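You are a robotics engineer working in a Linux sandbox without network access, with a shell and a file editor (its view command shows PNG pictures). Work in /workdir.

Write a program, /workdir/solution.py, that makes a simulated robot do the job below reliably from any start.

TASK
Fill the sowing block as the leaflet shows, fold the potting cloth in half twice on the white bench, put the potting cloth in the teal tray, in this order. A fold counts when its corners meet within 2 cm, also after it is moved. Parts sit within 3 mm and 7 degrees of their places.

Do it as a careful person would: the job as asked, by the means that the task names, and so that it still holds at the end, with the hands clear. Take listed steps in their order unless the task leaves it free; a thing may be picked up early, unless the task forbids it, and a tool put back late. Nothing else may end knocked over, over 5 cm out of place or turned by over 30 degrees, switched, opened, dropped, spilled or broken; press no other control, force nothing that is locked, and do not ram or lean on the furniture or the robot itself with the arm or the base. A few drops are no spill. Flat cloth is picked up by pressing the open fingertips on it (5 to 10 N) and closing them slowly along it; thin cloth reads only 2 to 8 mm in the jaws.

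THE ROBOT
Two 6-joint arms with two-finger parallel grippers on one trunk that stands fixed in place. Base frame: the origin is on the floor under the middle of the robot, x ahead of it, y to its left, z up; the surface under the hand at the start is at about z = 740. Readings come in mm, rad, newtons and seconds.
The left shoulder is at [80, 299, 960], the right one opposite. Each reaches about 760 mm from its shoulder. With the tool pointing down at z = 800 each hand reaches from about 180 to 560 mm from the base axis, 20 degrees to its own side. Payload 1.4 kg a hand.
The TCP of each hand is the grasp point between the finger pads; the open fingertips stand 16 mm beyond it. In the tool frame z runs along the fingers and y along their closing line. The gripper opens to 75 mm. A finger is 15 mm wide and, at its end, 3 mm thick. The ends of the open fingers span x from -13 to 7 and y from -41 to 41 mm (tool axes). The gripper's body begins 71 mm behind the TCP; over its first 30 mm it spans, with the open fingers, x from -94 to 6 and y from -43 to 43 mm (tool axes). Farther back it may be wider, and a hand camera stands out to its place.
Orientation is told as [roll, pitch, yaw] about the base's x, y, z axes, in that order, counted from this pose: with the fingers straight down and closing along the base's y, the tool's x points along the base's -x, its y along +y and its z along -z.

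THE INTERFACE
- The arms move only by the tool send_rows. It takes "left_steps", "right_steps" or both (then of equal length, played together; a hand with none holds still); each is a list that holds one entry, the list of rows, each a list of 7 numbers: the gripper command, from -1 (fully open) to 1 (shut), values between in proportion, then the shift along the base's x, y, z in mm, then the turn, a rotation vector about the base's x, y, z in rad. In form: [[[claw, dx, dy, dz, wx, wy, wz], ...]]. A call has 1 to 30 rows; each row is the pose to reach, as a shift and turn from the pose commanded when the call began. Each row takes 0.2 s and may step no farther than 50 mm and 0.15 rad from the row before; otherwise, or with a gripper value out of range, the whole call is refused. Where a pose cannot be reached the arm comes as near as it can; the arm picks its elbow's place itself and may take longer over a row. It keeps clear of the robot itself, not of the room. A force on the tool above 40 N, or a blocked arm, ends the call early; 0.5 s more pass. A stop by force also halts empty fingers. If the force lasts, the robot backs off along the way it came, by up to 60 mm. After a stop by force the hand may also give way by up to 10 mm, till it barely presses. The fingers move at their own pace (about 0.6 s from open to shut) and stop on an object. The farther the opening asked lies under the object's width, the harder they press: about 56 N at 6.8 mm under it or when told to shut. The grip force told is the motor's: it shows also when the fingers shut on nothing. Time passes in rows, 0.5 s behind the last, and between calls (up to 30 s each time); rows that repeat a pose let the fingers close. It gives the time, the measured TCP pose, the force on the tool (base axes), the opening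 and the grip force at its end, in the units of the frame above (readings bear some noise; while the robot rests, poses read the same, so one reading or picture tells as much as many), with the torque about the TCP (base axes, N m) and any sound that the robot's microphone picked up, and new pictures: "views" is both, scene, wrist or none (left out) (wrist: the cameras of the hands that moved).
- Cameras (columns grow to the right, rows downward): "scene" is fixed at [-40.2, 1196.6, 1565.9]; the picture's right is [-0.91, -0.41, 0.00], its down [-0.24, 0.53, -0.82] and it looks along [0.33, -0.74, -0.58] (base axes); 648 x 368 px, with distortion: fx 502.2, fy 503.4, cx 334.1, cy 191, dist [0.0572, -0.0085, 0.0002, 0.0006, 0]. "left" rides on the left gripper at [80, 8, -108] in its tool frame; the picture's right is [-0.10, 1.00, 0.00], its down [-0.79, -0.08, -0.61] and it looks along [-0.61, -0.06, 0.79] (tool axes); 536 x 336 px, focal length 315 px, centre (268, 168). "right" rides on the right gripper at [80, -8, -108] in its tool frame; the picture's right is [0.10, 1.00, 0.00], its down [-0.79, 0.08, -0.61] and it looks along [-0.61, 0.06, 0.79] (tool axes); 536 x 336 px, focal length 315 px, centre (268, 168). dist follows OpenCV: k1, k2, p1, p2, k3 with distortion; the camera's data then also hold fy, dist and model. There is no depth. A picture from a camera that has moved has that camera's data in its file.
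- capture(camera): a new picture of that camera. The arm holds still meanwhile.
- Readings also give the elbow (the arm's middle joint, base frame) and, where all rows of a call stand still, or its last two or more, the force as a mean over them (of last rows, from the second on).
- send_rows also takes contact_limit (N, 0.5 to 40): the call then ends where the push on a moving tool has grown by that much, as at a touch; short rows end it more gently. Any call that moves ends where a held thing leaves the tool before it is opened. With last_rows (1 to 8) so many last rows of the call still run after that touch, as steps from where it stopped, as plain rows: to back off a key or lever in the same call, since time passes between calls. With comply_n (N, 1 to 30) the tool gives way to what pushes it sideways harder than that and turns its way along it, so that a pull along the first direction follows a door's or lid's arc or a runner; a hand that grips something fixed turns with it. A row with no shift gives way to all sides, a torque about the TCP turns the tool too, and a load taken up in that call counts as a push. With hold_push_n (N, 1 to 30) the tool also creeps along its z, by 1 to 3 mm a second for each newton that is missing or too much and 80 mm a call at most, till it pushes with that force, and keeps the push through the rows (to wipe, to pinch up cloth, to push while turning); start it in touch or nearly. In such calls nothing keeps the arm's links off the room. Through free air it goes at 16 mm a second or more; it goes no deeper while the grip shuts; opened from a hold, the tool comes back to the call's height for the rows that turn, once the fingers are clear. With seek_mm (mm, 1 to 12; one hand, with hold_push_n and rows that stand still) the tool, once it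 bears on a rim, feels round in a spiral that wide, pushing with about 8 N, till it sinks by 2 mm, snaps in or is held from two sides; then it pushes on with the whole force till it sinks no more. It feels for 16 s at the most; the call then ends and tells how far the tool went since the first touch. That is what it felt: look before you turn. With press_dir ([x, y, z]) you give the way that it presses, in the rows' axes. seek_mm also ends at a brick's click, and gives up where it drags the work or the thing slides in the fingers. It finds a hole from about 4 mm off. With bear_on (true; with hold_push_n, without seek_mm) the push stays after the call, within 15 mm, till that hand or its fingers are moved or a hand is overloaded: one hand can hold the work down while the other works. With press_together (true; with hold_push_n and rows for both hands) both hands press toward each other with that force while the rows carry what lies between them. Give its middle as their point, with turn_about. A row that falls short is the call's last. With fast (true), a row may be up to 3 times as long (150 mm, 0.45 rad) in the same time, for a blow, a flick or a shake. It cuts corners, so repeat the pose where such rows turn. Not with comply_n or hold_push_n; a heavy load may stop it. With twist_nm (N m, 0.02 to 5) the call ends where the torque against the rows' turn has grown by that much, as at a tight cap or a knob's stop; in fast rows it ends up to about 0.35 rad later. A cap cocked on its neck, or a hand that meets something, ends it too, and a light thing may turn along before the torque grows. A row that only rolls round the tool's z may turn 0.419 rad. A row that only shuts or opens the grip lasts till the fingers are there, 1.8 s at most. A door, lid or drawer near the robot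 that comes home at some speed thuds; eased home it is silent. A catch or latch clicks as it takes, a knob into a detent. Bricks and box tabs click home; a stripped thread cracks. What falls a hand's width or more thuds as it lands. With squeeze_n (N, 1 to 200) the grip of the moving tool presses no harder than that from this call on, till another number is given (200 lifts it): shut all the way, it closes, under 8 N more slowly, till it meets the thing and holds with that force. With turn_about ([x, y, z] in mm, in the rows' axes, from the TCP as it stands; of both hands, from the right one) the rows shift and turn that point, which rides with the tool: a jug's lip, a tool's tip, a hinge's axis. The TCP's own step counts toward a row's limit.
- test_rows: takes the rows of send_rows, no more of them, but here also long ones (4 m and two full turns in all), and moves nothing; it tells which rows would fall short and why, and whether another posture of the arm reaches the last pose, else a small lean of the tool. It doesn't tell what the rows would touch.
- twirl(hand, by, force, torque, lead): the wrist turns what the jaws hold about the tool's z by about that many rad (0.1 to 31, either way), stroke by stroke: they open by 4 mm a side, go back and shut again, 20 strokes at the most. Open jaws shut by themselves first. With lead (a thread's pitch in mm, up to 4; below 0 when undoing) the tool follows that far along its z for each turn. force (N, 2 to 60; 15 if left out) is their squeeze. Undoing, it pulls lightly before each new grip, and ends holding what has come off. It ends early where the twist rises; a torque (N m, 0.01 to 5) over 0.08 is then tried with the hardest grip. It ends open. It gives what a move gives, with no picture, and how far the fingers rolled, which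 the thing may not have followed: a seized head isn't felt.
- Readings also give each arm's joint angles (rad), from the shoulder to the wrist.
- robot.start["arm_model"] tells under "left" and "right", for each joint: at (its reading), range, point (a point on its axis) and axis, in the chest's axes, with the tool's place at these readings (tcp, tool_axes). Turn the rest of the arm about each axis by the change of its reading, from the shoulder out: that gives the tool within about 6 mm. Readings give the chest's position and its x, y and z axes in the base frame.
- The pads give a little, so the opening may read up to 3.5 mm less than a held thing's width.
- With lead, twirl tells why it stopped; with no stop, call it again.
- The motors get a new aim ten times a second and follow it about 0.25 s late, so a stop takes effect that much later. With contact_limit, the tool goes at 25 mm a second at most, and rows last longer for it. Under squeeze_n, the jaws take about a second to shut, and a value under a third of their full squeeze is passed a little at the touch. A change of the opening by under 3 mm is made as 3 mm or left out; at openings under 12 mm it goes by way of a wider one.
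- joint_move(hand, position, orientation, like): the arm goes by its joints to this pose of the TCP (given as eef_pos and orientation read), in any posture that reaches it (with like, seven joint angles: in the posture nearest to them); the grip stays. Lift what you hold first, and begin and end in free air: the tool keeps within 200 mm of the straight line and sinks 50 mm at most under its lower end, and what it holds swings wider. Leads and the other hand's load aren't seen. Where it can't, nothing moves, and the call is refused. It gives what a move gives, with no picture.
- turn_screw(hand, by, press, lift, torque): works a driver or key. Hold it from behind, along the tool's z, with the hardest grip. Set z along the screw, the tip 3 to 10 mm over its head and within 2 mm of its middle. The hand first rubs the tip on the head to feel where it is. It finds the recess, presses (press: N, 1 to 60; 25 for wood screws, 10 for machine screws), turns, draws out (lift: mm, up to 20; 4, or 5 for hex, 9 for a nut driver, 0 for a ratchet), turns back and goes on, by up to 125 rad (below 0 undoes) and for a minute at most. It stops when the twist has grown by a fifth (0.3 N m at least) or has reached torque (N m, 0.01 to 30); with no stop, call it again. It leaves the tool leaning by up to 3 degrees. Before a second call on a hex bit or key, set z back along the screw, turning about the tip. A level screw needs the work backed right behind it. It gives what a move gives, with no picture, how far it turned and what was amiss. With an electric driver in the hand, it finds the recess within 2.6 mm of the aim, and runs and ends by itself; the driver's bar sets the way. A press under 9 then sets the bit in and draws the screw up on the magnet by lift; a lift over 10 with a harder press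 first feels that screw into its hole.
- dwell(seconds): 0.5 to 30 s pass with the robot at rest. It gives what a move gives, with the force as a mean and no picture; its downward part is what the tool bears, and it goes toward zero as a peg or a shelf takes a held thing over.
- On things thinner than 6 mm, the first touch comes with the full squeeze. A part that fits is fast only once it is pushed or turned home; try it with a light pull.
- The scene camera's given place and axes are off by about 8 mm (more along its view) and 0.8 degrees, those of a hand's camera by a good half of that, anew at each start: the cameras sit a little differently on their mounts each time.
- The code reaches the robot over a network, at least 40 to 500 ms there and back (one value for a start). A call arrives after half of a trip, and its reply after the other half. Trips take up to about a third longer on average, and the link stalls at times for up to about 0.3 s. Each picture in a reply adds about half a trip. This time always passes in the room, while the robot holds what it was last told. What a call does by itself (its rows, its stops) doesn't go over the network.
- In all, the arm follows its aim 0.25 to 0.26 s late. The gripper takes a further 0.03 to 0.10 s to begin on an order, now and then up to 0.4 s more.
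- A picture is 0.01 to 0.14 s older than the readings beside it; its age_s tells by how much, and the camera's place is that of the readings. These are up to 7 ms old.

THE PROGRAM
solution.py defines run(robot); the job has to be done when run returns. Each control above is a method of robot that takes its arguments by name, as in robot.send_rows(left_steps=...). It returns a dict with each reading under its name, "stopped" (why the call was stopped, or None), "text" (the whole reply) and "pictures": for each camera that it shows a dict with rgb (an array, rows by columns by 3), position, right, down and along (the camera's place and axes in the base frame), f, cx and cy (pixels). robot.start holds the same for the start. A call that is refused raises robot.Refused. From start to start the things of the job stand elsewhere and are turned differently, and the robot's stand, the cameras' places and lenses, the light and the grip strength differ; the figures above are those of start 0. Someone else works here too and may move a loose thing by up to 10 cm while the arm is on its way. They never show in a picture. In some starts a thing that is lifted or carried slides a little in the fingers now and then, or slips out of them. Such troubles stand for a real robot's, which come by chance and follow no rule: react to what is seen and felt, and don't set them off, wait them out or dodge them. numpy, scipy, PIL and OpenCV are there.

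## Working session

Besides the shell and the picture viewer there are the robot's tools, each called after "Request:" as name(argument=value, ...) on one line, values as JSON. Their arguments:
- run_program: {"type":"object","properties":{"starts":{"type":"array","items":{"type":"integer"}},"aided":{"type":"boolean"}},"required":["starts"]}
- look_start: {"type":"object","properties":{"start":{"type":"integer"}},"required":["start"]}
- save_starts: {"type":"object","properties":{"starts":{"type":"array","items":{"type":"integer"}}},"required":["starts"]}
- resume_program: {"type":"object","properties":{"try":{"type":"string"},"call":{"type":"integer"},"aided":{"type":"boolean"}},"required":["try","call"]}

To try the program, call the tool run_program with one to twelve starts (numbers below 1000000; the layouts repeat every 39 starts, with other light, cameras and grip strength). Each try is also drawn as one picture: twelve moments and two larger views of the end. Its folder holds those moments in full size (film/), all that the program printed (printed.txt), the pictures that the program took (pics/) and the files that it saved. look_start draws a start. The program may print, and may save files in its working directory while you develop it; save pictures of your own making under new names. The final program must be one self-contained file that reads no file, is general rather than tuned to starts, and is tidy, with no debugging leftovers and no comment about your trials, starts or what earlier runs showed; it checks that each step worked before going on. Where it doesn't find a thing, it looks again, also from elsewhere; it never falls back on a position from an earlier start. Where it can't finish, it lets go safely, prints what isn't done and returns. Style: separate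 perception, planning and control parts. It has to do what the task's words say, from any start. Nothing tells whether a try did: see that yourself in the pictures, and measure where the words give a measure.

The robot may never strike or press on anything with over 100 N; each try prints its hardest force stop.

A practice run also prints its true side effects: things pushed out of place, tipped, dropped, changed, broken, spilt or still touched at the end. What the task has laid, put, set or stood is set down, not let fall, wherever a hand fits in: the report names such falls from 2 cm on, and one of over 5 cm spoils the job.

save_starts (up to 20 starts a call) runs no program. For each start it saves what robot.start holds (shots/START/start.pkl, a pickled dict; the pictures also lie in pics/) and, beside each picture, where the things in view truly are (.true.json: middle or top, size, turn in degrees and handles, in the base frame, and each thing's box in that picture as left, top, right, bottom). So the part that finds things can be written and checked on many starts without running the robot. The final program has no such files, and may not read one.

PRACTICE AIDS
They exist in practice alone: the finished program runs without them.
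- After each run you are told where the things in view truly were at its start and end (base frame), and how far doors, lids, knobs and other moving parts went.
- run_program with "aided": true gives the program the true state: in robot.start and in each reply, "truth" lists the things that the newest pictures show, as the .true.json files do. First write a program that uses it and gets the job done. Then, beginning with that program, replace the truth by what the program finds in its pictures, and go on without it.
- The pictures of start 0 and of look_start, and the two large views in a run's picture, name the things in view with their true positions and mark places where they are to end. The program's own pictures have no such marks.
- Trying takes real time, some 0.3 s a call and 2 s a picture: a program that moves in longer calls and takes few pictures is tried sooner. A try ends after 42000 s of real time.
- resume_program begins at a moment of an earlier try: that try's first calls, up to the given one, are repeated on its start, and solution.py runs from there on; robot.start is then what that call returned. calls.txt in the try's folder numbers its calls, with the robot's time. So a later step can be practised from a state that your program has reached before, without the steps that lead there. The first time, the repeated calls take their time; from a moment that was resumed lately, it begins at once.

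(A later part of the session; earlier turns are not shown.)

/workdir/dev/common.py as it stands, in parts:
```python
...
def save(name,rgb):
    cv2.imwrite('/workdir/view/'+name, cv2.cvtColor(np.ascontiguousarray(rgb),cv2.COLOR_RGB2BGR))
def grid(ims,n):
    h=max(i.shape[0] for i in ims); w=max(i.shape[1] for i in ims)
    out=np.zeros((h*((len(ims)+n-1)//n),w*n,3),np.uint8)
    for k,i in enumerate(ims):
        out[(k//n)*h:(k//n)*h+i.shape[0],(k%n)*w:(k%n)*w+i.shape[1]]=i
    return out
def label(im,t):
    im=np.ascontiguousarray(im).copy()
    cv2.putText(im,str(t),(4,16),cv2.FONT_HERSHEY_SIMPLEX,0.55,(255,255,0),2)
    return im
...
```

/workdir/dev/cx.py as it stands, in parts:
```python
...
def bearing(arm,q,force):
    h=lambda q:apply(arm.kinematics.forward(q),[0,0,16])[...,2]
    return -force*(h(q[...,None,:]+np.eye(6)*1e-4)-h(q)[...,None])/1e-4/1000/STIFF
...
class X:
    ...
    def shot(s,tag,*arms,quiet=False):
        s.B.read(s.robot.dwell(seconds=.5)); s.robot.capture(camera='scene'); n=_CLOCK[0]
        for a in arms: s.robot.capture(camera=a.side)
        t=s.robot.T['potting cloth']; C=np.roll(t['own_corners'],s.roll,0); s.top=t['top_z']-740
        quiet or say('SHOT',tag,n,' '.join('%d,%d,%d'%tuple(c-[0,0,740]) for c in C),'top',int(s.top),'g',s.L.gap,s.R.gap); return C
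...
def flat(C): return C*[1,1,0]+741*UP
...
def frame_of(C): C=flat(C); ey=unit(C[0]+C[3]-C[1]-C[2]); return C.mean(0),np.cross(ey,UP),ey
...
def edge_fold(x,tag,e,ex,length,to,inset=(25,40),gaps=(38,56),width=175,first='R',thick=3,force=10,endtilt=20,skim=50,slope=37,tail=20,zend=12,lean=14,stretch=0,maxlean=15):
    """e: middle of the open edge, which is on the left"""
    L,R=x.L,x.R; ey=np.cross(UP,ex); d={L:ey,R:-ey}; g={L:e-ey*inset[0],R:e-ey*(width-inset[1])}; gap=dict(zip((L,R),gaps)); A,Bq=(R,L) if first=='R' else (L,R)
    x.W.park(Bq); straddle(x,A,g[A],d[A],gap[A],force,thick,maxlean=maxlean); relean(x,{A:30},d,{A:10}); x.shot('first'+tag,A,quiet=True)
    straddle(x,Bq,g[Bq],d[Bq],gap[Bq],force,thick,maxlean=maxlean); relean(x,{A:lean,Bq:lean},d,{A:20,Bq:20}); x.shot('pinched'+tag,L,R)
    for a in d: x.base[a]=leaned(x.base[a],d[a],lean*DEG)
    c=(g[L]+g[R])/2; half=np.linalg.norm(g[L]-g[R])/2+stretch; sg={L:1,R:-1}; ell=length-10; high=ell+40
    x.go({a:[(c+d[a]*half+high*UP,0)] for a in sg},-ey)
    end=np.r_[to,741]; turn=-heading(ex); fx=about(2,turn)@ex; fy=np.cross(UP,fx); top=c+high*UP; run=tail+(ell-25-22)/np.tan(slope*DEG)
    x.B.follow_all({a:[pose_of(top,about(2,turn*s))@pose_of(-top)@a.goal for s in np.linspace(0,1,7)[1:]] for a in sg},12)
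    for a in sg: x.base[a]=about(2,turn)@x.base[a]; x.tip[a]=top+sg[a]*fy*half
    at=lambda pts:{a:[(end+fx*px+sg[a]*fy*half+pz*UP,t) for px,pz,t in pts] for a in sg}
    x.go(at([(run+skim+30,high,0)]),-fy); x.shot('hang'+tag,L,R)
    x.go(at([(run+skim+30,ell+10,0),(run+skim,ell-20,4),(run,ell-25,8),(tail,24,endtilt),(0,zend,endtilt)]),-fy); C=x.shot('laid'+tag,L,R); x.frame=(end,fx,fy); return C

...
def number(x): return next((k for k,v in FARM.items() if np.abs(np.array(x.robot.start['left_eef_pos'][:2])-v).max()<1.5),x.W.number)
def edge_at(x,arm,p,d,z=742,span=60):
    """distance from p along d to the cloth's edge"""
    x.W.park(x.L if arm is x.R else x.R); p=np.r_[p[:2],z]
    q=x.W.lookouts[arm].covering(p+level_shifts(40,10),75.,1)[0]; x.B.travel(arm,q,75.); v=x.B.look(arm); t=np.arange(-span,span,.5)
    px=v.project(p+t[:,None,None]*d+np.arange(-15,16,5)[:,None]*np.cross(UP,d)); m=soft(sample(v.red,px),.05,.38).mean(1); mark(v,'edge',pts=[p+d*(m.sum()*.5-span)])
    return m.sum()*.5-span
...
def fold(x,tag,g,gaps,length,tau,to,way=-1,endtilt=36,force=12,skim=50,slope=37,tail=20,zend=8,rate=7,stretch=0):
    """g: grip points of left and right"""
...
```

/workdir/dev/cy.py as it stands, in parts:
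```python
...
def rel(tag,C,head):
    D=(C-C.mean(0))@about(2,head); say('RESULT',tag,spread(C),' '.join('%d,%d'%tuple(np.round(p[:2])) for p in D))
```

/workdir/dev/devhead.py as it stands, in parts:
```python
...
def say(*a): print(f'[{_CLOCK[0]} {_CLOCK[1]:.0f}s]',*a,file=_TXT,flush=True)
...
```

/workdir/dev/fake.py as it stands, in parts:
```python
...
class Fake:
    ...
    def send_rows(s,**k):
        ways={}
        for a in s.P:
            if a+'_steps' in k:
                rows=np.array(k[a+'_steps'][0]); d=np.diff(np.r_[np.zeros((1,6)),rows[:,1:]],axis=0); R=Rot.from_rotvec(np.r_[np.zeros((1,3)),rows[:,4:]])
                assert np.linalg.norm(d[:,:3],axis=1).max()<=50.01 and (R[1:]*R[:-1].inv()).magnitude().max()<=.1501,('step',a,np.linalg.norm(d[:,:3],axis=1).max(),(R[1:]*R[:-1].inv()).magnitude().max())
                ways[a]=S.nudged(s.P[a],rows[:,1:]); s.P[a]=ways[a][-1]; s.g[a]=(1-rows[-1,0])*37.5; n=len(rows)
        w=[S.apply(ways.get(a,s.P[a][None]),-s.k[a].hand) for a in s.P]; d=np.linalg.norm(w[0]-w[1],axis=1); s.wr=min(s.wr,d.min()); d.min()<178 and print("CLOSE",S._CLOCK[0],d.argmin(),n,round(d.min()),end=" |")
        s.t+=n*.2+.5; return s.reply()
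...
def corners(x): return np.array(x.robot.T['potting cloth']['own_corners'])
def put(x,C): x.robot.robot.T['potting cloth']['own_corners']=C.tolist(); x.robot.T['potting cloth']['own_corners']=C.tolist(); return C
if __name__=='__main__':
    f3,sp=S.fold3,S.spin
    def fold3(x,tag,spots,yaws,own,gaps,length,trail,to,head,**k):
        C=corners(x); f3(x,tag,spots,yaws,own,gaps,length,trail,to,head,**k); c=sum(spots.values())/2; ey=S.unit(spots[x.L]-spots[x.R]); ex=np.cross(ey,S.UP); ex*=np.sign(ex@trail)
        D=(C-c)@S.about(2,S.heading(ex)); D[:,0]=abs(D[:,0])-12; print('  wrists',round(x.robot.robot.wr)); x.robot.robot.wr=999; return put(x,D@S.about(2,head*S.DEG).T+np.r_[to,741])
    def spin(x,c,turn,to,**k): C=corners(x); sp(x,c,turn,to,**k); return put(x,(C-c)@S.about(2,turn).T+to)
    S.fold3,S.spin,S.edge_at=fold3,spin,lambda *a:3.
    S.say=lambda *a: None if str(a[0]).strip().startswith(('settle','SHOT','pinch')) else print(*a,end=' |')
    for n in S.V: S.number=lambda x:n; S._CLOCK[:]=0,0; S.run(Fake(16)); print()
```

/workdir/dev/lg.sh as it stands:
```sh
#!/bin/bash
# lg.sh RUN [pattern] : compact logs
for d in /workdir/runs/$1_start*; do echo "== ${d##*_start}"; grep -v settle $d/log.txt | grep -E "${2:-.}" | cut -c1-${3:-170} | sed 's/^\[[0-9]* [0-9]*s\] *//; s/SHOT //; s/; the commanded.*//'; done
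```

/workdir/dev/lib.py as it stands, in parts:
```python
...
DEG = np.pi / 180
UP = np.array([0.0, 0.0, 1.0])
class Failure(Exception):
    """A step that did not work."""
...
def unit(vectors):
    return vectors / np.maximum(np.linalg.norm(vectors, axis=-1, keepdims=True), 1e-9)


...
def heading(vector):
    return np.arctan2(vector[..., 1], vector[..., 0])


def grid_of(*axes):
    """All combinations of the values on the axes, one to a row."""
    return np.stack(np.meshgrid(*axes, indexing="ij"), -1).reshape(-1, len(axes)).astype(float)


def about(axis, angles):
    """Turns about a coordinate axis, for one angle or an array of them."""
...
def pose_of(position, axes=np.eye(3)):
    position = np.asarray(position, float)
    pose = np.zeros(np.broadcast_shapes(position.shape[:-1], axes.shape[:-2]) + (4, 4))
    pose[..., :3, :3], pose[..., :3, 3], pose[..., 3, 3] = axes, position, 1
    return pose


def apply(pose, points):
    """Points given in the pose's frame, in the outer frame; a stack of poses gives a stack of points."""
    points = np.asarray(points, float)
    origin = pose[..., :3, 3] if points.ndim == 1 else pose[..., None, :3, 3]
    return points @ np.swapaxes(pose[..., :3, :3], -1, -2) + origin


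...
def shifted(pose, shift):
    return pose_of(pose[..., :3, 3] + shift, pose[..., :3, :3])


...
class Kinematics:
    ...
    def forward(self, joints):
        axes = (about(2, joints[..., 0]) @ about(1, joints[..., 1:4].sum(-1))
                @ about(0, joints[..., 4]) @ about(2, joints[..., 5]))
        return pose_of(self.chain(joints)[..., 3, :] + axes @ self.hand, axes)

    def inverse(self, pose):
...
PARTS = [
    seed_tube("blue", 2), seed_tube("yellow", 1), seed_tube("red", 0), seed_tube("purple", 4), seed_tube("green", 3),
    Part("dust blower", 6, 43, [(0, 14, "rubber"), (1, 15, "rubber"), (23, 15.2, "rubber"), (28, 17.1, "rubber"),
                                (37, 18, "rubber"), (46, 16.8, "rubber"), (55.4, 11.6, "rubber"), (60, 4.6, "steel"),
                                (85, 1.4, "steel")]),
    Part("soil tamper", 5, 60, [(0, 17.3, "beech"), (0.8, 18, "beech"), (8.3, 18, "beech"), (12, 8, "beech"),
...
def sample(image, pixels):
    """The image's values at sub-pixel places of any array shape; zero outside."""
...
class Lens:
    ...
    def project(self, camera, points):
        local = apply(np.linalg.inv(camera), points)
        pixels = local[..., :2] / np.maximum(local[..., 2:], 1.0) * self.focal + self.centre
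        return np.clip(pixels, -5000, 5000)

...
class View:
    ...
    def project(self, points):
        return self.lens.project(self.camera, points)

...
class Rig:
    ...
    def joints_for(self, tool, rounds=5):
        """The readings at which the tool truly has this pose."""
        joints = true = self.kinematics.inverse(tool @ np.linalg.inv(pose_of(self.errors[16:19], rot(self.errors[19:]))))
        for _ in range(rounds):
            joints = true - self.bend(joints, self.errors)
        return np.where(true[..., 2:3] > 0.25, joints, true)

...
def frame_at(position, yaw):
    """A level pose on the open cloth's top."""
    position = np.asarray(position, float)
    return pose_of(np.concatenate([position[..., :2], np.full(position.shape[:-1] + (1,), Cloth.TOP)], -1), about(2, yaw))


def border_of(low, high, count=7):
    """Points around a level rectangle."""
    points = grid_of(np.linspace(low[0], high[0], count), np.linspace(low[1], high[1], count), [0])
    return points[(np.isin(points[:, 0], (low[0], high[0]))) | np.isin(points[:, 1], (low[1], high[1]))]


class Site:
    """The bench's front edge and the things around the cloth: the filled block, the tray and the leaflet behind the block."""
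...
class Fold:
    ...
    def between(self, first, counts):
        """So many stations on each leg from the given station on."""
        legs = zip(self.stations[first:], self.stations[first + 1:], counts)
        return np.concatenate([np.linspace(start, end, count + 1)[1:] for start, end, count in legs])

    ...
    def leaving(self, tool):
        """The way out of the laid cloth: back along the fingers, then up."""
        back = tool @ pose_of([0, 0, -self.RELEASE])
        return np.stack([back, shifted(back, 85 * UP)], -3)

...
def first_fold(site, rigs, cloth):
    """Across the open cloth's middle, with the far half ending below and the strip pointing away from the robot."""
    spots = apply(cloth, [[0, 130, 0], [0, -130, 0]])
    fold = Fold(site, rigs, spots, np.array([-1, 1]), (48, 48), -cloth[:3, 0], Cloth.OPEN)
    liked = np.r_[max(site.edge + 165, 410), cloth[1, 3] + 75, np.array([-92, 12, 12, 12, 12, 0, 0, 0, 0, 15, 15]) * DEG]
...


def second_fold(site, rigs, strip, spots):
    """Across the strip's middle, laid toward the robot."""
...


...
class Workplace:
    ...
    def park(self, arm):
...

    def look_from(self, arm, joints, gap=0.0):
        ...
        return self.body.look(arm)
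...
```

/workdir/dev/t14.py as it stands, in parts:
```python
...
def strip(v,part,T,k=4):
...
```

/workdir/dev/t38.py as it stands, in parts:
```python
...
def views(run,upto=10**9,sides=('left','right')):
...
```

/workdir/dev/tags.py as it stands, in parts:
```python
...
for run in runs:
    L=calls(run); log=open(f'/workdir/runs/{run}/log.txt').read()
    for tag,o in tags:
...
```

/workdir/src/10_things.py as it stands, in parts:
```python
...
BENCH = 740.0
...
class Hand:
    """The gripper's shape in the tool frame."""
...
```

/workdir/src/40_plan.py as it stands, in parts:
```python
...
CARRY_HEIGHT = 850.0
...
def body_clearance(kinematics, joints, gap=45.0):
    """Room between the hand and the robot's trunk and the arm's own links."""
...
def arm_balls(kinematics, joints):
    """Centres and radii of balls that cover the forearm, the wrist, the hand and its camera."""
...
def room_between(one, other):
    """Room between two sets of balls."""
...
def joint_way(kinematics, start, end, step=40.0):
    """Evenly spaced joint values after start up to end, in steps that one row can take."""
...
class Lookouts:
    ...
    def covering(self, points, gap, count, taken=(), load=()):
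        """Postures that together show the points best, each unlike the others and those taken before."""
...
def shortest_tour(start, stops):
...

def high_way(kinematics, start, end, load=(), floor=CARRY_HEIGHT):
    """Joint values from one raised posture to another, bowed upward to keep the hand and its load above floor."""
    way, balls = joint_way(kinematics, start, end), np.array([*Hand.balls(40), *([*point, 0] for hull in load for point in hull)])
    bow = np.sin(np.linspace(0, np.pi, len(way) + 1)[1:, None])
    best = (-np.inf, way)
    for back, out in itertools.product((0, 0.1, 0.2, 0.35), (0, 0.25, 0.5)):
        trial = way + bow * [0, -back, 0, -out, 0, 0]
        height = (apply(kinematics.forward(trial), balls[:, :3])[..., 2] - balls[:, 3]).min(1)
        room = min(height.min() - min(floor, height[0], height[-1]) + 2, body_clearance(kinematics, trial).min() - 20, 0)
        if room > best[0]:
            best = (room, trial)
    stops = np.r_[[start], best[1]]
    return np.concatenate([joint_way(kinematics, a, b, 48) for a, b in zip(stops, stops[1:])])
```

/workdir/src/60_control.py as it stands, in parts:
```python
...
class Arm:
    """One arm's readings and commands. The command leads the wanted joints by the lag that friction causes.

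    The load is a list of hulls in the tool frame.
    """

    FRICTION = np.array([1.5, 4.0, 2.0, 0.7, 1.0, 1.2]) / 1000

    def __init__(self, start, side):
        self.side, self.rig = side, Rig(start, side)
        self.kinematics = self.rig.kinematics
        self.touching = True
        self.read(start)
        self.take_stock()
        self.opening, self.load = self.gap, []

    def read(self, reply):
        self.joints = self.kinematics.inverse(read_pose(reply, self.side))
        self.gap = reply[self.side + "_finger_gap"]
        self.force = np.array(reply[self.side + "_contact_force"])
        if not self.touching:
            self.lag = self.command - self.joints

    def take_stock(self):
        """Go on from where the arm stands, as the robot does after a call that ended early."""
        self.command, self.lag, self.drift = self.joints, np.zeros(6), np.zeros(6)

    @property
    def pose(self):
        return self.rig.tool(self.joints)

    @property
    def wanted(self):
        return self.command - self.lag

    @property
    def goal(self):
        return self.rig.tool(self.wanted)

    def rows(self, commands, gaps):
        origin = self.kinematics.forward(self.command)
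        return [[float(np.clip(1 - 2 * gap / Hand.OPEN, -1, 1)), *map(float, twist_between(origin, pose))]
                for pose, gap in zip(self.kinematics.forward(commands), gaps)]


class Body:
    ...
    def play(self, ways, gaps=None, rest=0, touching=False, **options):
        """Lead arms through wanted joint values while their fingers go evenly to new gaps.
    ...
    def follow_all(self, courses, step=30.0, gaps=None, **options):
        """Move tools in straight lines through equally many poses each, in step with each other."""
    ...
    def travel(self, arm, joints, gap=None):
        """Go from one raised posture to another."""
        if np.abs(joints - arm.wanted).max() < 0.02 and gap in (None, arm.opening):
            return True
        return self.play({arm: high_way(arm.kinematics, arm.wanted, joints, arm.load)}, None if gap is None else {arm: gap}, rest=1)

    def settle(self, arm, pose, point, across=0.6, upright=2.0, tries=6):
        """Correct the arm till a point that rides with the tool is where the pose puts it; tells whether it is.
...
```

```bash
cd /workdir && python3 - <<'EOF'
p='/workdir/src/40_plan.py'; s=open(p).read()
old=s[s.index('def high_way('):]
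new='''def high_way(kinematics, start, end, load=(), other=None):
    """Joint values from one raised posture to another, bowed to keep hand and load up and off the other arm's balls."""
    way, balls = joint_way(kinematics, start, end), np.array([*Hand.balls(40), *([*point, 0] for hull in load for point in hull)])
    bow = np.sin(np.linspace(0, np.pi, len(way) + 1)[1:, None])
    best = (-np.inf, way)
    for aside, back, out in itertools.product((0, 0.15, 0.35), (0, 0.1, 0.2, 0.35), (0, 0.25, 0.5)):
        trial = way + bow * [aside * np.sign(kinematics.base[1]), -back, 0, -out, 0, 0]
        height = (apply(kinematics.forward(trial), balls[:, :3])[..., 2] - balls[:, 3]).min(1)
        room = min(height.min() - min(CARRY_HEIGHT, height[0], height[-1]) + 2, body_clearance(kinematics, trial).min() - 20, 0)
        if other is not None:
            apart = room_between(arm_balls(kinematics, trial), other)
            room = min(room, apart.min() - min(30, apart[0], apart[-1]) + 2)
        if room > best[0]:
            best = (room, trial)
        if room == 0:
            break
    stops = np.r_[[start], best[1]]
    return np.concatenate([joint_way(kinematics, a, b, 48) for a, b in zip(stops, stops[1:])])
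'''
open(p,'w').write(s.replace(old,new))
p='/workdir/src/60_control.py'; s=open(p).read()
s=s.replace('''        return self.play({arm: high_way(arm.kinematics, arm.wanted, joints, arm.load)}, None if gap is None else {arm: gap}, rest=1)
''','''        way = high_way(arm.kinematics, arm.wanted, joints, arm.load, self.other(arm).balls)
        return self.play({arm: way}, None if gap is None else {arm: gap}, rest=1)
''')
s=s.replace('''    def read(self, reply):
        for arm in self.arms:''','''    def other(self, arm):
        return self.right if arm is self.left else self.left

    def read(self, reply):
        for arm in self.arms:''')
s=s.replace('''    @property
    def wanted(self):''','''    @property
    def balls(self):
        return arm_balls(self.kinematics, self.joints)

    @property
    def wanted(self):''')
s=s.replace('''    def rows(self, commands, gaps):''','''    def bearing(self, joints, force):
        """How far the soft joints must be led past their values for the fingertips to press down with a force."""
        def height(values):
            return apply(self.kinematics.forward(values), Hand.TIP * UP)[..., 2]

        return force * (height(joints)[..., None] - height(joints[..., None, :] + 1e-4 * np.eye(6))) / 1e-4 / self.STIFFNESS

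    def rows(self, commands, gaps):''')
s=s.replace('''    FRICTION = np.array([1.5, 4.0, 2.0, 0.7, 1.0, 1.2]) / 1000
''','''    FRICTION = np.array([1.5, 4.0, 2.0, 0.7, 1.0, 1.2]) / 1000
    STIFFNESS = np.array([80.0, 80.0, 80.0, 12.0, 12.0, 12.0]) * 1000
''')
open(p,'w').write(s)
EOF
cat > src/64_press.py <<'EOF'


class Press:
    """Fingertips that bear on cloth with a set force, from tool poses on it."""

    def __init__(self, body, tools, force):
        self.body, self.force = body, force
        above = {arm: shifted(tool, 10 * UP) for arm, tool in tools.items()}
        body.follow_all({arm: [tool] for arm, tool in above.items()}, 18, rest=1)
        for arm, tool in above.items():
            body.settle(arm, tool, Hand.TIP * UP, 1.0, 4)
        body.follow_all({arm: [tool] for arm, tool in tools.items()}, 6, touching=True)
        self.joints = {arm: arm.wanted for arm in tools}
        self.bear(force, rest=2)

    def bear(self, force, gaps=None, rest=0):
        ways = {arm: np.linspace(arm.wanted, joints + arm.bearing(joints, force), 6)[1:] for arm, joints in self.joints.items()}
        self.body.play(ways, gaps, rest, touching=True)

    def slide(self, arm, tools, gap=None):
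        """Take the cloth along through closely spaced tool poses."""
        way = arm.rig.joints_for(tools)
        way += self.joints[arm] - way[0]
        done = self.body.play({arm: way + arm.bearing(way, self.force)}, None if gap is None else {arm: gap}, rest=2, touching=True)
        self.joints[arm] = way[-1] if done else arm.joints
        return done

    def pinch(self):
        """Shut the fingers slowly. The cloth shifts in them as it buckles, which may end a call; then they go on."""
        for _ in range(4):
            count = max(1, int(min(arm.opening for arm in self.joints) / 7))
            ways = {arm: np.tile(joints + arm.bearing(joints, self.force), (count, 1)) for arm, joints in self.joints.items()}
            if self.body.play(ways, dict.fromkeys(ways, 0.0), rest=3, touching=True, squeeze_n=200):
                break
            self.bear(self.force, {arm: arm.gap for arm in ways}, rest=1)

    def ease(self):
        self.bear(0.0)
EOF
cat > src/78_fold.py <<'EOF'


class Folding:
    """Folds the cloth twice and takes it to the tray."""

    HOLDING = 0.7

    def __init__(self, workplace):
        self.workplace, self.body = workplace, workplace.body
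        self.rigs = [arm.rig for arm in self.body.arms]
        self.site = None

    def hover(self, fold):
        """Bring both hands above their spots, one after the other."""
        tools = fold.tools(fold.values, fold.stations[:2])
        for arm in self.body.arms:
            self.workplace.park(arm)
        for arm, course, gap in zip(self.body.arms, tools, fold.gaps):
            self.body.travel(arm, arm.rig.joints_for(course[0]), gap)
        self.body.follow_all({arm: course[1:] for arm, course in zip(self.body.arms, tools)}, 20)

    def carry_out(self, fold, force):
        arms = self.body.arms

        def courses(stations):
            return dict(zip(arms, fold.tools(fold.values, stations)))

        self.hover(fold)
        press = Press(self.body, {arm: course[0] for arm, course in courses(fold.stations[2:3]).items()}, force)
        press.pinch()
        press.ease()
        lift = fold.between(2, (12,))
        self.body.follow_all(courses(lift[:1]), 8, touching=True, rest=1)
        SHOT('pinched')  # DEV
        if min(arm.gap for arm in arms) < self.HOLDING:
            raise Failure("a hand missed the cloth")
        self.body.follow_all(courses(np.r_[lift[1:], fold.between(3, (22,))]), 45)
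        SHOT('hang')  # DEV
        self.body.follow_all(courses(fold.between(4, (3, 3, 4, 12, 3))), 45)
        SHOT('laid')  # DEV
        self.body.play({arm: arm.wanted[None] for arm in arms}, dict.fromkeys(arms, 25.0), rest=1, touching=True)
        self.body.follow_all({arm: fold.leaving(arm.goal) for arm in arms}, 12)
EOF
cat >> dev/devhead.py <<'EOF'
SHOT=lambda tag:None
EOF
cat > dev/cz.py <<'EOF'
def setup(robot):
    global SHOT
    x=X(robot); W=x.W; T=x.robot.T; x.n=''; F=Folding(W); W.park(x.L)
    SHOT=lambda tag:x.shot(tag+x.n,x.L,x.R)
    c=flat(np.array(T['potting cloth']['own_corners'])).mean(0); edge=T['white bench']['top'][0]-345
    area=grid_of(np.arange(200,720,30),np.arange(-600,200,30),[BENCH])
    for q in shortest_tour(x.R.joints,W.lookouts[x.R].covering(area,0.,5)): W.look_from(x.R,q)
    t=T.get('teal tray',dict(top=[c[0],c[1]-330],yaw=-90)); F.site=Site(edge,W.block,pose_of([*t['top'][:2],BENCH],about(2,t['yaw']*DEG)))
    for p in PARTS:
        if p.name in T and T[p.name]['centre'][1]<260: F.site.boxes[p.name]=(pose_of([*T[p.name]['centre'][:2],BENCH]),np.array([16,16,80]))
    return x,F
fmt=lambda v:' '.join('%d'%round(a) for a in np.r_[v[:2],v[2:]/DEG])
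def look_around(x,pts,n=3):
    x.W.park(x.L)
    for q in shortest_tour(x.R.joints,x.W.lookouts[x.R].covering(pts,0.,n)): x.W.look_from(x.R,q)
def drag_near(x,F):
    c,ex,ey=frame_of(x.shot('start')); goal=max(490,F.site.edge+180)
    if c[0]>goal+12: p=c-ex*135; c,ex,ey=frame_of(spin(x,p,0,p+[goal-c[0],0,0]))
    return c,ex,ey
EOF
cat > dev/x6.py <<'EOF'
V={16:dict(),55:dict(lo=-4),94:dict(lo=-8,shift=2),6:dict(lo=-4,shift=-2),12:dict(),13:dict(lo=-4)}
def run(robot):
    x,F=setup(robot); v=dict(V[number(x)]); say(v); L,R=x.L,x.R
    try:
        c,ex,ey=drag_near(x,F); lo=v.pop('lo',0); x.n='1'
        cloth=frame_at(c-ey*4+ex*lo/2,heading(ex)-lo/260); f,s=first_fold(F.site,F.rigs,cloth); say('plan',round(s,1),fmt(f.values)); F.carry_out(f,12); C=x.shot('fold1',R)
        c,ex,ey=frame_of(C); say('RESULT1',np.round([(C[0]-C[3])@ex,(C[0]-C[3])@ey,(C[1]-C[2])@ex,(C[1]-C[2])@ey]),round(heading(ex)/DEG))
        ey=unit(flat(C)[3]-flat(C)[2]); ex=np.cross(ey,UP); strip=frame_at(c+ex*84,heading(-ex)); look_around(x,apply(strip,border_of([-110,-185],[110,185])))
        e=edge_at(x,R,c,-ex); t=165+edge_at(x,R,c+ex*165,ex,750); say('  open edge',e,'tube',t); x.n='2'
        g,s=second_fold(F.site,F.rigs,frame_at(c+ex*84,heading(ex)+np.pi),np.array([c+ex*(t-26)+ey*v.pop('shift',0),c-ex*(e-10)])); say('plan',round(s,1),fmt(g.values)); F.carry_out(g,15)
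        C=x.shot('fold2',R); rel('2',C,g.values[2]); look_around(x,C.mean(0)*[1,1,0]+[-75,0,741]+border_of([-110,-110],[110,110]))
    except Exception: say('FAILED',traceback.format_exc()[-300:]); x.shot('end',x.R)
EOF
dev/build.sh cx.py cy.py cz.py x6.py; cd dev; python3 - <<'EOF'
s=open('fake.py').read(); s=s[:s.index("if __name__")]+'''if __name__=='__main__':
    co,sp=S.Folding.carry_out,S.spin; hold={}
    def carry_out(self,f,force):
        x=hold['x']; C=corners(x); co(self,f,force); D=S.apply(np.linalg.inv(f.ridge),C); D[:,0]=abs(D[:,0])-12; put(x,S.apply(S.frame_at(f.values,f.values[2]),D))
    def spin(x,c,turn,to,**k): C=corners(x); sp(x,c,turn,to,**k); return put(x,(C-c)@S.about(2,turn).T+to)
    S.Folding.carry_out,S.spin,S.edge_at=carry_out,spin,lambda *a:3.
    S.say=lambda *a: None if str(a[0]).strip().startswith(('settle','SHOT','pinch')) else print(*a,end=' |')
    for n in S.V:
        S.number=lambda x:(hold.update(x=x),n)[1]; S._CLOCK[:]=0,0; S.run(Fake(n if n<39 else 16)); print()
'''
s=s.replace('''w=[S.apply(ways.get(a,s.P[a][None]),-s.k[a].hand) for a in s.P]; d=np.linalg.norm(w[0]-w[1],axis=1); s.wr=min(s.wr,d.min()); d.min()<178''','''d=S.room_between(*[S.arm_balls(s.k[a],s.k[a].inverse(ways.get(a,s.P[a][None]))) for a in s.P]); s.wr=min(s.wr,d.min()); d.min()<10''')
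open('fake.py','w').write(s)
EOF
python3 fake.py 2>&1 | cut -c1-420
```

```text
{} |plan 0.3 401 -2 -99 7 13 2 15 -1 -1 19 -5 19 -8 |RESULT1 [ 0.  6. -0.  6.] 81 |  open edge 3.0 tube 168.0 |plan 0.3 314 -57 5 24 23 24 23 -2 0 6 2 36 32 |RESULT 2 6.0 3,0 -3,0 3,0 -3,0 |
{'lo': -4} |plan 0.2 401 5 -102 8 13 3 15 0 0 15 -7 19 -7 |RESULT1 [ 9. 11. -1. 11.] 78 |  open edge 3.0 tube 168.0 |plan 0.3 307 -45 3 24 23 24 23 0 0 5 0 36 33 |RESULT 2 15.0 6,7 -6,-3 6,-2 -6,-2 |
{'lo': -8, 'shift': 2} |plan 0.3 400 15 -97 7 13 2 14 0 1 18 -7 15 -12 |RESULT1 [18. 16. -2. 16.] 83 |  open edge 3.0 tube 168.0 |plan 0.2 310 -41 3 24 23 24 23 0 0 5 1 36 34 |RESULT 2 30.0 8,17 -8,-8 8,-7 -8,-2 |
{'lo': -4, 'shift': -2} |plan 0.1 409 28 -107 10 6 6 10 0 2 9 -1 20 -17 |RESULT1 [ 9. 11. -1. 11.] 73 |  open edge 3.0 tube 168.0 |plan 0.1 310 -40 2 24 24 24 24 -1 0 5 3 35 36 |RESULT 2 15.0 6,5 -6,-1 6,0 -6,-4 |
{} |plan 0.7 484 -6 -98 17 19 21 25 -4 -6 19 -10 15 -25 |RESULT1 [-0.  6.  0.  6.] 82 |  open edge 3.0 tube 168.0 |plan 0.2 322 -75 4 24 25 24 24 6 0 9 6 35 34 |RESULT 2 6.0 3,0 -3,0 3,0 -3,0 |
{'lo': -4} |plan 0.6 470 36 -92 9 16 13 25 -3 -4 18 -11 16 -24 |RESULT1 [ 9. 11. -1. 11.] 88 |  open edge 3.0 tube 168.0 |plan 0.1 318 -30 1 24 24 24 24 -1 0 5 3 36 37 |RESULT 2 15.0 5,7 -6,-3 6,-2 -5,-2 |
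```

Request:
run_program(starts=[16,55,94,6,12,13], aided=true)

```text
start 16: the program ran to its end; ended at 188 s after 114 calls; force stops 0; side effects: none; picture: runs/040_start16/film.png
truly, at the start (base frame, mm): sowing block middle [499.0, 247.0, 754.0], turned -96.0 degrees; red seed tube middle [197.0, 170.0, 769.0], turned -68.0 degrees; yellow seed tube middle [308.0, 392.0, 769.0], turned 50.0 degrees; blue seed tube middle [356.0, 390.0, 769.0], turned -172.0 degrees; green seed tube middle [210.0, 452.0, 769.0], turned -107.0 degrees; purple seed tube middle [184.0, 294.0, 769.0], turned -54.0 degrees; soil tamper middle [307.0, 143.0, 775.0], turned 129.0 degrees; dust blower middle [359.0, 301.0, 782.0], turned -43.0 degrees; leaf brush middle [221.0, 356.0, 781.0], turned 102.0 degrees; dropper bottle middle [277.0, 293.0, 780.0], turned -9.0 degrees; seedling dibber middle [312.0, 219.0, 784.0], turned -116.0 degrees; potting cloth middle [379.0, -95.0, 741.0], its own corners [[187.0, 54.0, 742.0], [221.0, -268.0, 741.0], [562.0, -238.0, 741.0], [528.0, 84.0, 741.0]], 100% lying open; white bench top [498.0, -50.0, 740.0], turned -90.0 degrees; teal tray top [497.0, -458.0, 744.0], turned -101.0 degrees
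truly, at the end (base frame, mm): sowing block middle [499.0, 247.0, 754.0], turned -96.0 degrees; red seed tube middle [197.0, 170.0, 769.0], turned -68.0 degrees; yellow seed tube middle [308.0, 392.0, 769.0], turned 50.0 degrees; blue seed tube middle [356.0, 390.0, 769.0], turned -172.0 degrees; green seed tube middle [210.0, 452.0, 769.0], turned -107.0 degrees; purple seed tube middle [184.0, 294.0, 769.0], turned -54.0 degrees; soil tamper middle [307.0, 143.0, 775.0], turned 129.0 degrees; dust blower middle [359.0, 301.0, 782.0], turned -43.0 degrees; leaf brush middle [221.0, 356.0, 781.0], turned 102.0 degrees; dropper bottle middle [277.0, 293.0, 780.0], turned -9.0 degrees; seedling dibber middle [312.0, 219.0, 784.0], turned -116.0 degrees; potting cloth middle [371.0, -21.0, 745.0], its own corners [[450.0, -112.0, 741.0], [452.0, -83.0, 745.0], [455.0, -80.0, 744.0], [453.0, -109.0, 745.0]], 28% lying open; white bench top [498.0, -50.0, 740.0], turned -90.0 degrees; teal tray top [497.0, -458.0, 744.0], turned -101.0 degrees; sowing leaflet middle [720.0, 210.0, 873.0], turned -87.0 degrees

start 55: the program ran to its end; ended at 185 s after 109 calls; force stops 0; side effects: none; picture: runs/040_start55/film.png
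truly, at the start (base frame, mm): sowing block middle [499.0, 247.0, 754.0], turned -96.0 degrees; red seed tube middle [197.0, 170.0, 769.0], turned -68.0 degrees; yellow seed tube middle [308.0, 392.0, 769.0], turned 50.0 degrees; blue seed tube middle [356.0, 390.0, 769.0], turned -172.0 degrees; green seed tube middle [210.0, 452.0, 769.0], turned -107.0 degrees; purple seed tube middle [184.0, 294.0, 769.0], turned -54.0 degrees; soil tamper middle [307.0, 143.0, 775.0], turned 129.0 degrees; dust blower middle [359.0, 301.0, 782.0], turned -43.0 degrees; leaf brush middle [221.0, 356.0, 781.0], turned 102.0 degrees; dropper bottle middle [277.0, 293.0, 780.0], turned -9.0 degrees; seedling dibber middle [312.0, 219.0, 784.0], turned -116.0 degrees; potting cloth middle [379.0, -95.0, 741.0], its own corners [[187.0, 54.0, 742.0], [221.0, -268.0, 741.0], [562.0, -238.0, 741.0], [528.0, 84.0, 741.0]], 100% lying open; white bench top [498.0, -50.0, 740.0], turned -90.0 degrees; sowing leaflet middle [720.0, 210.0, 873.0], turned -87.0 degrees
truly, at the end (base frame, mm): sowing block middle [499.0, 247.0, 754.0], turned -96.0 degrees; yellow seed tube middle [308.0, 392.0, 769.0], turned 50.0 degrees; blue seed tube middle [356.0, 390.0, 769.0], turned -172.0 degrees; green seed tube middle [210.0, 452.0, 769.0], turned -107.0 degrees; purple seed tube middle [184.0, 294.0, 769.0], turned -54.0 degrees; soil tamper middle [307.0, 143.0, 775.0], turned 129.0 degrees; dust blower middle [359.0, 301.0, 782.0], turned -43.0 degrees; leaf brush middle [221.0, 356.0, 781.0], turned 102.0 degrees; dropper bottle middle [277.0, 293.0, 780.0], turned -9.0 degrees; seedling dibber middle [312.0, 219.0, 784.0], turned -116.0 degrees; potting cloth middle [374.0, -22.0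, 744.0], its own corners [[446.0, -100.0, 741.0], [453.0, -111.0, 741.0], [476.0, -88.0, 741.0], [437.0, -97.0, 743.0]], 29% lying open; white bench top [498.0, -50.0, 740.0], turned -90.0 degrees; teal tray top [497.0, -458.0, 744.0], turned -101.0 degrees; sowing leaflet middle [720.0, 210.0, 873.0], turned -87.0 degrees

start 94: the program ran to its end; ended at 177 s after 110 calls; force stops 0; side effects: none; picture: runs/040_start94/film.png
truly, at the start (base frame, mm): sowing block middle [499.0, 247.0, 754.0], turned -96.0 degrees; red seed tube middle [197.0, 170.0, 769.0], turned -68.0 degrees; yellow seed tube middle [308.0, 392.0, 769.0], turned 50.0 degrees; blue seed tube middle [356.0, 390.0, 769.0], turned -172.0 degrees; green seed tube middle [210.0, 452.0, 769.0], turned -107.0 degrees; purple seed tube middle [184.0, 294.0, 769.0], turned -54.0 degrees; soil tamper middle [307.0, 143.0, 775.0], turned 129.0 degrees; dust blower middle [359.0, 301.0, 782.0], turned -43.0 degrees; leaf brush middle [221.0, 356.0, 781.0], turned 102.0 degrees; dropper bottle middle [277.0, 293.0, 780.0], turned -9.0 degrees; seedling dibber middle [312.0, 219.0, 784.0], turned -116.0 degrees; potting cloth middle [379.0, -95.0, 741.0], its own corners [[187.0, 54.0, 742.0], [221.0, -268.0, 741.0], [562.0, -238.0, 741.0], [528.0, 84.0, 741.0]], 100% lying open; white bench top [498.0, -50.0, 740.0], turned -90.0 degrees
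truly, at the end (base frame, mm): sowing block middle [499.0, 247.0, 754.0], turned -96.0 degrees; red seed tube middle [197.0, 170.0, 769.0], turned -68.0 degrees; yellow seed tube middle [308.0, 392.0, 769.0], turned 50.0 degrees; green seed tube middle [210.0, 452.0, 769.0], turned -107.0 degrees; purple seed tube middle [184.0, 294.0, 769.0], turned -54.0 degrees; soil tamper middle [307.0, 143.0, 775.0], turned 129.0 degrees; dust blower middle [359.0, 301.0, 782.0], turned -43.0 degrees; leaf brush middle [221.0, 356.0, 781.0], turned 102.0 degrees; dropper bottle middle [277.0, 293.0, 780.0], turned -9.0 degrees; seedling dibber middle [312.0, 219.0, 784.0], turned -116.0 degrees; potting cloth middle [382.0, -6.0, 744.0], its own corners [[462.0, -56.0, 741.0], [467.0, -71.0, 744.0], [493.0, -67.0, 741.0], [462.0, -90.0, 742.0]], 31% lying open; white bench top [498.0, -50.0, 740.0], turned -90.0 degrees

start 6: the program ran to its end; ended at 185 s after 112 calls; force stops 0; side effects: none; picture: runs/040_start6/film.png
truly, at the start (base frame, mm): sowing block middle [507.0, 291.0, 754.0], turned 82.0 degrees; red seed tube middle [374.0, 280.0, 769.0], turned -150.0 degrees; yellow seed tube middle [202.0, 419.0, 769.0], turned -90.0 degrees; blue seed tube middle [238.0, 252.0, 769.0], turned 122.0 degrees; green seed tube middle [447.0, 540.0, 769.0], turned 35.0 degrees; purple seed tube middle [292.0, 488.0, 769.0], turned -60.0 degrees; soil tamper middle [458.0, 467.0, 775.0], turned 24.0 degrees; dust blower middle [205.0, 484.0, 782.0], turned 3.0 degrees; leaf brush middle [390.0, 346.0, 781.0], turned -120.0 degrees; dropper bottle middle [319.0, 289.0, 780.0], turned 119.0 degrees; seedling dibber middle [331.0, 183.0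, 784.0], turned -120.0 degrees; potting cloth middle [368.0, -44.0, 741.0], its own corners [[191.0, 123.0, 742.0], [193.0, -200.0, 741.0], [536.0, -204.0, 741.0], [534.0, 119.0, 741.0]], 100% lying open; white bench top [498.0, 0.0, 740.0], turned -90.0 degrees; teal tray top [467.0, -382.0, 744.0], turned -116.0 degrees
truly, at the end (base frame, mm): sowing block middle [507.0, 291.0, 754.0], turned 82.0 degrees; red seed tube middle [374.0, 280.0, 769.0], turned -150.0 degrees; yellow seed tube middle [202.0, 419.0, 769.0], turned -90.0 degrees; blue seed tube middle [238.0, 252.0, 769.0], turned 122.0 degrees; green seed tube middle [447.0, 540.0, 769.0], turned 35.0 degrees; purple seed tube middle [292.0, 488.0, 769.0], turned -60.0 degrees; soil tamper middle [458.0, 467.0, 775.0], turned 24.0 degrees; dust blower middle [205.0, 484.0, 782.0], turned 3.0 degrees; leaf brush middle [390.0, 346.0, 781.0], turned -120.0 degrees; dropper bottle middle [319.0, 289.0, 780.0], turned 119.0 degrees; seedling dibber middle [331.0, 183.0, 784.0], turned -120.0 degrees; potting cloth middle [388.0, 0.0, 748.0], its own corners [[456.0, -99.0, 741.0], [462.0, -92.0, 741.0], [498.0, -15.0, 741.0], [471.0, -22.0, 741.0]], 31% lying open; white bench top [498.0, 0.0, 740.0], turned -90.0 degrees; teal tray top [467.0, -382.0, 744.0], turned -116.0 degrees; teal tray middle [467.0, -382.0, 752.0], turned -116.0 degrees

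start 12: the program ran to its end; ended at 153 s after 101 calls; force stops 0; side effects: potting cloth is still touched; picture: runs/040_start12/film.png
truly, at the start (base frame, mm): sowing block middle [676.0, 299.0, 754.0], turned -73.0 degrees; red seed tube middle [481.0, 439.0, 769.0], turned 110.0 degrees; yellow seed tube middle [379.0, 232.0, 769.0], turned 161.0 degrees; blue seed tube middle [474.0, 162.0, 769.0], turned 109.0 degrees; green seed tube middle [332.0, 110.0, 769.0], turned 102.0 degrees; purple seed tube middle [336.0, 291.0, 769.0], turned 71.0 degrees; soil tamper middle [529.0, 166.0, 775.0], turned 84.0 degrees; dust blower middle [478.0, 251.0, 782.0], turned -126.0 degrees; leaf brush middle [537.0, 346.0, 781.0], turned -121.0 degrees; dropper bottle middle [431.0, 111.0, 780.0], turned -172.0 degrees; seedling dibber middle [367.0, 346.0, 784.0], turned 129.0 degrees; potting cloth middle [532.0, -103.0, 741.0], its own corners [[341.0, 47.0, 742.0], [373.0, -275.0, 741.0], [714.0, -247.0, 741.0], [682.0, 75.0, 741.0]], 100% lying open; white bench top [648.0, -50.0, 740.0], turned -90.0 degrees; teal tray top [624.0, -404.0, 744.0], turned -89.0 degrees
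truly, at the end (base frame, mm): sowing block middle [676.0, 299.0, 754.0], turned -73.0 degrees; red seed tube middle [481.0, 439.0, 769.0], turned 110.0 degrees; yellow seed tube middle [379.0, 232.0, 769.0], turned 161.0 degrees; blue seed tube middle [474.0, 162.0, 769.0], turned 109.0 degrees; green seed tube middle [332.0, 110.0, 769.0], turned 102.0 degrees; purple seed tube middle [336.0, 291.0, 769.0], turned 71.0 degrees; soil tamper middle [529.0, 166.0, 775.0], turned 84.0 degrees; dust blower middle [478.0, 251.0, 782.0], turned -126.0 degrees; leaf brush middle [537.0, 346.0, 781.0], turned -121.0 degrees; dropper bottle middle [431.0, 111.0, 780.0], turned -172.0 degrees; seedling dibber middle [367.0, 346.0, 784.0], turned 129.0 degrees; potting cloth middle [471.0, -218.0, 753.0], its own corners [[315.0, -223.0, 742.0], [619.0, -241.0, 741.0], [631.0, -228.0, 741.0], [320.0, -206.0, 742.0]], 30% lying open; white bench top [648.0, -50.0, 740.0], turned -90.0 degrees; teal tray top [624.0, -404.0, 744.0], turned -89.0 degrees; teal tray middle [624.0, -404.0, 752.0], turned -89.0 degrees

start 13: the program ran to its end; ended at 234 s after 115 calls; force stops 0; side effects: none; picture: runs/040_start13/film.png
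truly, at the start (base frame, mm): sowing block middle [623.0, 280.0, 754.0], turned -88.0 degrees; red seed tube middle [672.0, 474.0, 769.0], turned 107.0 degrees; yellow seed tube middle [474.0, 239.0, 769.0], turned 177.0 degrees; blue seed tube middle [526.0, 207.0, 769.0], turned 41.0 degrees; green seed tube middle [496.0, 316.0, 769.0], turned -158.0 degrees; purple seed tube middle [453.0, 480.0, 769.0], turned 36.0 degrees; soil tamper middle [341.0, 192.0, 775.0], turned -159.0 degrees; dust blower middle [434.0, 379.0, 782.0], turned -24.0 degrees; leaf brush middle [400.0, 163.0, 781.0], turned -118.0 degrees; dropper bottle middle [465.0, 160.0, 780.0], turned 138.0 degrees; seedling dibber middle [386.0, 468.0, 784.0], turned -163.0 degrees; potting cloth middle [562.0, -51.0, 741.0], its own corners [[371.0, 99.0, 742.0], [403.0, -223.0, 741.0], [744.0, -195.0, 741.0], [712.0, 127.0, 741.0]], 100% lying open; white bench top [648.0, 0.0, 740.0], turned -90.0 degrees; teal tray top [611.0, -352.0, 744.0], turned -95.0 degrees
truly, at the end (base frame, mm): sowing block middle [623.0, 280.0, 754.0], turned -88.0 degrees; red seed tube middle [672.0, 474.0, 769.0], turned 107.0 degrees; yellow seed tube middle [474.0, 239.0, 769.0], turned 177.0 degrees; blue seed tube middle [526.0, 207.0, 769.0], turned 41.0 degrees; green seed tube middle [496.0, 316.0, 769.0], turned -158.0 degrees; purple seed tube middle [453.0, 480.0, 769.0], turned 36.0 degrees; soil tamper middle [341.0, 192.0, 775.0], turned -159.0 degrees; dust blower middle [434.0, 379.0, 782.0], turned -24.0 degrees; leaf brush middle [400.0, 163.0, 781.0], turned -118.0 degrees; dropper bottle middle [465.0, 160.0, 780.0], turned 138.0 degrees; potting cloth middle [397.0, -9.0, 745.0],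 its own corners [[476.0, -98.0, 741.0], [474.0, -103.0, 742.0], [520.0, -3.0, 741.0], [473.0, -30.0, 741.0]], 32% lying open; white bench top [648.0, 0.0, 740.0], turned -90.0 degrees; teal tray top [611.0, -352.0, 744.0], turned -95.0 degrees
```

```bash
cd /workdir && dev/lg.sh 040 'hang|laid|RESULT|pinched|open|STOP|FAIL|Fail|plan' 130
```

```text
== 12
plan 0.4 474 -11 -93 16 19 18 27 -8 -7 24 -10 15 -19
pinched1 44 339,53,2 366,-270,1 668,-249,1 634,73,1 top 31 g 2.0 2.2
STOP ['left (row 3: the arm would meet the other arm; short by 8.0 mm and 0.052 rad)']
hang1 50 293,-227,43 617,-240,40 625,-229,44 309,-198,43 top 211 g 2.0 2.1
STOP ['left (row 1: the arm would meet the other arm; short by 12.0 mm and 0.035 rad)', 'right(row 1: the arm would meet 
laid1 55 297,-226,35 621,-236,41 629,-227,45 310,-202,34 top 211 g 2.0 2.1
RESULT1 [-14.   7. -11.   6.] 87
open edge 44.288696 tube 105.0
plan 1.0 326 -128 6 40 24 38 24 13 0 6 6 36 32
pinched2 96 315,-223,2 619,-241,1 631,-228,1 320,-206,2 top 47 g 0.0 2.3
FAILED                                                                                                                  
    raise Failure("a hand missed the cloth")
<run_path>.Failure: a hand missed the cloth
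== 13
plan 0.4 475 18 -93 14 18 15 25 -1 -6 20 -9 15 -22
pinched1 40 332,102,2 366,-220,1 667,-195,1 627,127,1 top 30 g 2.1 2.0
hang1 46 293,-195,40 617,-207,40 626,-200,44 310,-168,42 top 211 g 2.1 2.0
laid1 51 304,-128,2 628,-138,1 640,-114,1 318,-121,1 top 27 g 2.1 2.0
RESULT1 [ -7.  15. -23.  13.] 90
open edge 3.1679993 tube 166.83206
plan 0.1 323 -39 4 24 24 24 24 -3 0 4 5 36 36
pinched2 87 326,-125,2 611,-131,1 635,-99,1 331,-113,1 top 35 g 3.5 2.1
hang2 93 526,-95,35 551,-94,43 536,-19,1 513,-37,9 top 202 g 3.4 2.1
laid2 98 476,-98,1 474,-103,2 520,-2,1 473,-30,1 top 31 g 3.3 2.0
RESULT 2 110.0 -13,-39 -15,-43 38,53 -11,29
== 16
plan 0.3 401 -2 -99 7 13 2 15 -1 -1 19 -5 19 -8
pinched1 33 206,58,2 241,-264,1 540,-238,1 504,83,1 top 31 g 2.2 1.9
hang1 39 198,-199,38 519,-243,37 528,-236,40 211,-184,36 top 208 g 1.9 1.9
laid1 44 218,-119,22 534,-169,1 544,-162,1 231,-101,1 top 31 g 1.9 1.9
RESULT1 [-20.  10.  -9.   9.] 80
open edge 14.807899 tube 154.69818
plan 0.2 310 -38 3 22 24 23 24 0 0 6 1 36 34
pinched2 86 237,-127,3 506,-159,2 511,-158,1 243,-125,1 top 35 g 3.0 3.2
hang2 92 503,-104,42 510,-68,50 506,-68,44 514,-97,41 top 205 g 3.0 3.2
laid2 97 449,-114,1 451,-84,5 454,-81,4 452,-110,5 top 29 g 3.0 3.2
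RESULT 2 33.0 -3,-16 0,13 3,16 0,-13
== 55
plan 0.2 409 6 -101 10 16 6 19 1 1 15 -8 22 -7
pinched1 31 207,57,2 243,-265,1 543,-238,1 503,83,1 top 31 g 2.0 2.0
hang1 37 203,-173,39 521,-234,38 531,-231,41 216,-164,39 top 208 g 2.0 2.0
laid1 42 221,-114,2 540,-170,1 556,-155,1 236,-114,1 top 32 g 2.0 2.0
RESULT1 [ -2.  15. -17.  14.] 81
open edge 5.919426 tube 162.51996
plan 0.4 306 -34 2 19 26 21 26 -2 -1 7 -1 37 32
pinched2 81 250,-122,1 524,-163,1 545,-146,1 266,-122,1 top 37 g 8.8 2.8
hang2 87 491,-102,45 517,-101,45 519,-89,20 500,-96,61 top 203 g 8.8 2.8
laid2 92 446,-100,1 452,-111,1 475,-87,1 436,-97,3 top 34 g 8.8 2.8
RESULT 2 40.0 -7,-1 0,-12 23,10 -16,3
== 6
plan 0.1 409 28 -107 10 6 6 10 0 2 9 -1 20 -17
pinched1 32 210,125,2 214,-199,1 516,-202,1 506,122,1 top 34 g 2.0 2.1
hang1 38 186,-137,34 496,-231,40 505,-223,42 199,-126,36 top 212 g 2.0 2.0
laid1 43 207,-73,3 519,-161,1 536,-142,1 221,-70,1 top 30 g 2.0 2.0
RESULT1 [ -6.  14. -23.  12.] 76
open edge 3.020111 tube 166.71884
plan 0.0 309 -28 1 24 24 24 24 0 0 5 3 35 36
STOP stopped in row 2 (right hand): the held thing left the tool
STOP stopped in row 2 (right hand): the held thing left the tool
pinched2 84 233,-85,2 509,-149,1 543,-122,1 233,-64,2 top 29 g 2.9 2.2
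hang2 90 493,-103,36 524,-104,38 482,-24,1 466,-20,3 top 194 g 2.9 2.2
laid2 95 456,-98,1 461,-90,2 498,-14,1 469,-23,1 top 30 g 2.9 2.2
RESULT 2 94.0 -16,-42 -10,-35 27,42 0,35
== 94
plan 0.3 403 4 -100 8 14 3 15 2 0 18 -7 21 -8
STOP stopped in row 3 (left hand): the held thing left the tool
pinched1 33 212,62,2 236,-261,1 539,-246,1 512,77,1 top 29 g 2.2 1.9
hang1 39 188,-178,51 506,-237,34 539,-213,41 221,-177,12 top 205 g 2.2 1.9
laid1 44 212,-103,2 527,-173,2 560,-168,1 238,-143,1 top 27 g 2.2 1.9
RESULT1 [ 36.  32. -10.  32.] 82
open edge 19.715385 tube 158.08664
plan 0.3 310 -43 4 24 23 24 23 0 0 4 1 36 33
pinched2 82 236,-98,3 509,-158,2 536,-154,1 258,-144,1 top 41 g 3.2 2.2
hang2 88 506,-50,37 523,-83,57 503,-81,29 514,-102,57 top 208 g 3.2 2.2
laid2 93 461,-56,1 466,-71,4 492,-66,1 461,-91,1 top 28 g 2.9 2.2
RESULT 2 39.0 -8,16 -4,0 22,2 -10,-18
```

```bash
cd /workdir/dev && cat > t45.py <<'EOF'
"""t45.py RUN_startN:TAG ... : top-down mosaics of the right camera's pictures after SHOT TAG"""
from t38 import *; import re,sys
ims=[]
for arg in sys.argv[1:]:
    run,tag=arg.split(':'); log=open(f'/workdir/runs/{run}/log.txt').read(); sh=list(re.finditer(r'SHOT (\S+) (\d+) (.*) top',log)); k=[m.group(1) for m in sh].index(tag)
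    a=int(sh[k].group(2)); b=int(sh[k+1].group(2)) if k+1<len(sh) else 10**9; C=np.array([eval(t) for t in sh[k].group(3).split()],float)+[0,0,740]
    c=C.mean(0)+([0,80,0] if tag=='fold1' else [-75,0,0] if tag=='fold2' else 0); h=200 if tag!='fold2' else 125; s=h/200; g=grid_of(np.arange(h,-h,-s),np.arange(h,-h,-s)); P=np.c_[c[:2]+g,np.full(len(g),743)].reshape(400,400,3); num=0; den=1e-9
    for i,sd,v in views(run,b,('right',)):
        if i>a+2:
            px=v.project(P); r=v.camera[:3,3]-P; w=(sample(v.free,px)>.99)*(300/np.linalg.norm(r,axis=2))**8*unit(r)[...,2]**20; num=num+w[...,None]*sample(v.edges**2-8,px); den=den+w
    im=(num/den[...,None]*1.15).clip(0,255).astype(np.uint8)
    for n,p in enumerate(C): u=(int((c[1]+h-p[1])/s),int((c[0]+h-p[0])/s)); cv2.circle(im,u,2,(0,0,255),-1); cv2.putText(im,str(n),u,0,.4,(0,0,160))
    ims.append(label(im,arg.replace('_start','/')))
save('a.png',grid(ims,3))
EOF
python3 t45.py 040_start16:fold1 040_start13:fold1 040_start55:fold1 040_start16:fold2 040_start55:fold2 040_start94:fold1
```

```text
(no output)
```

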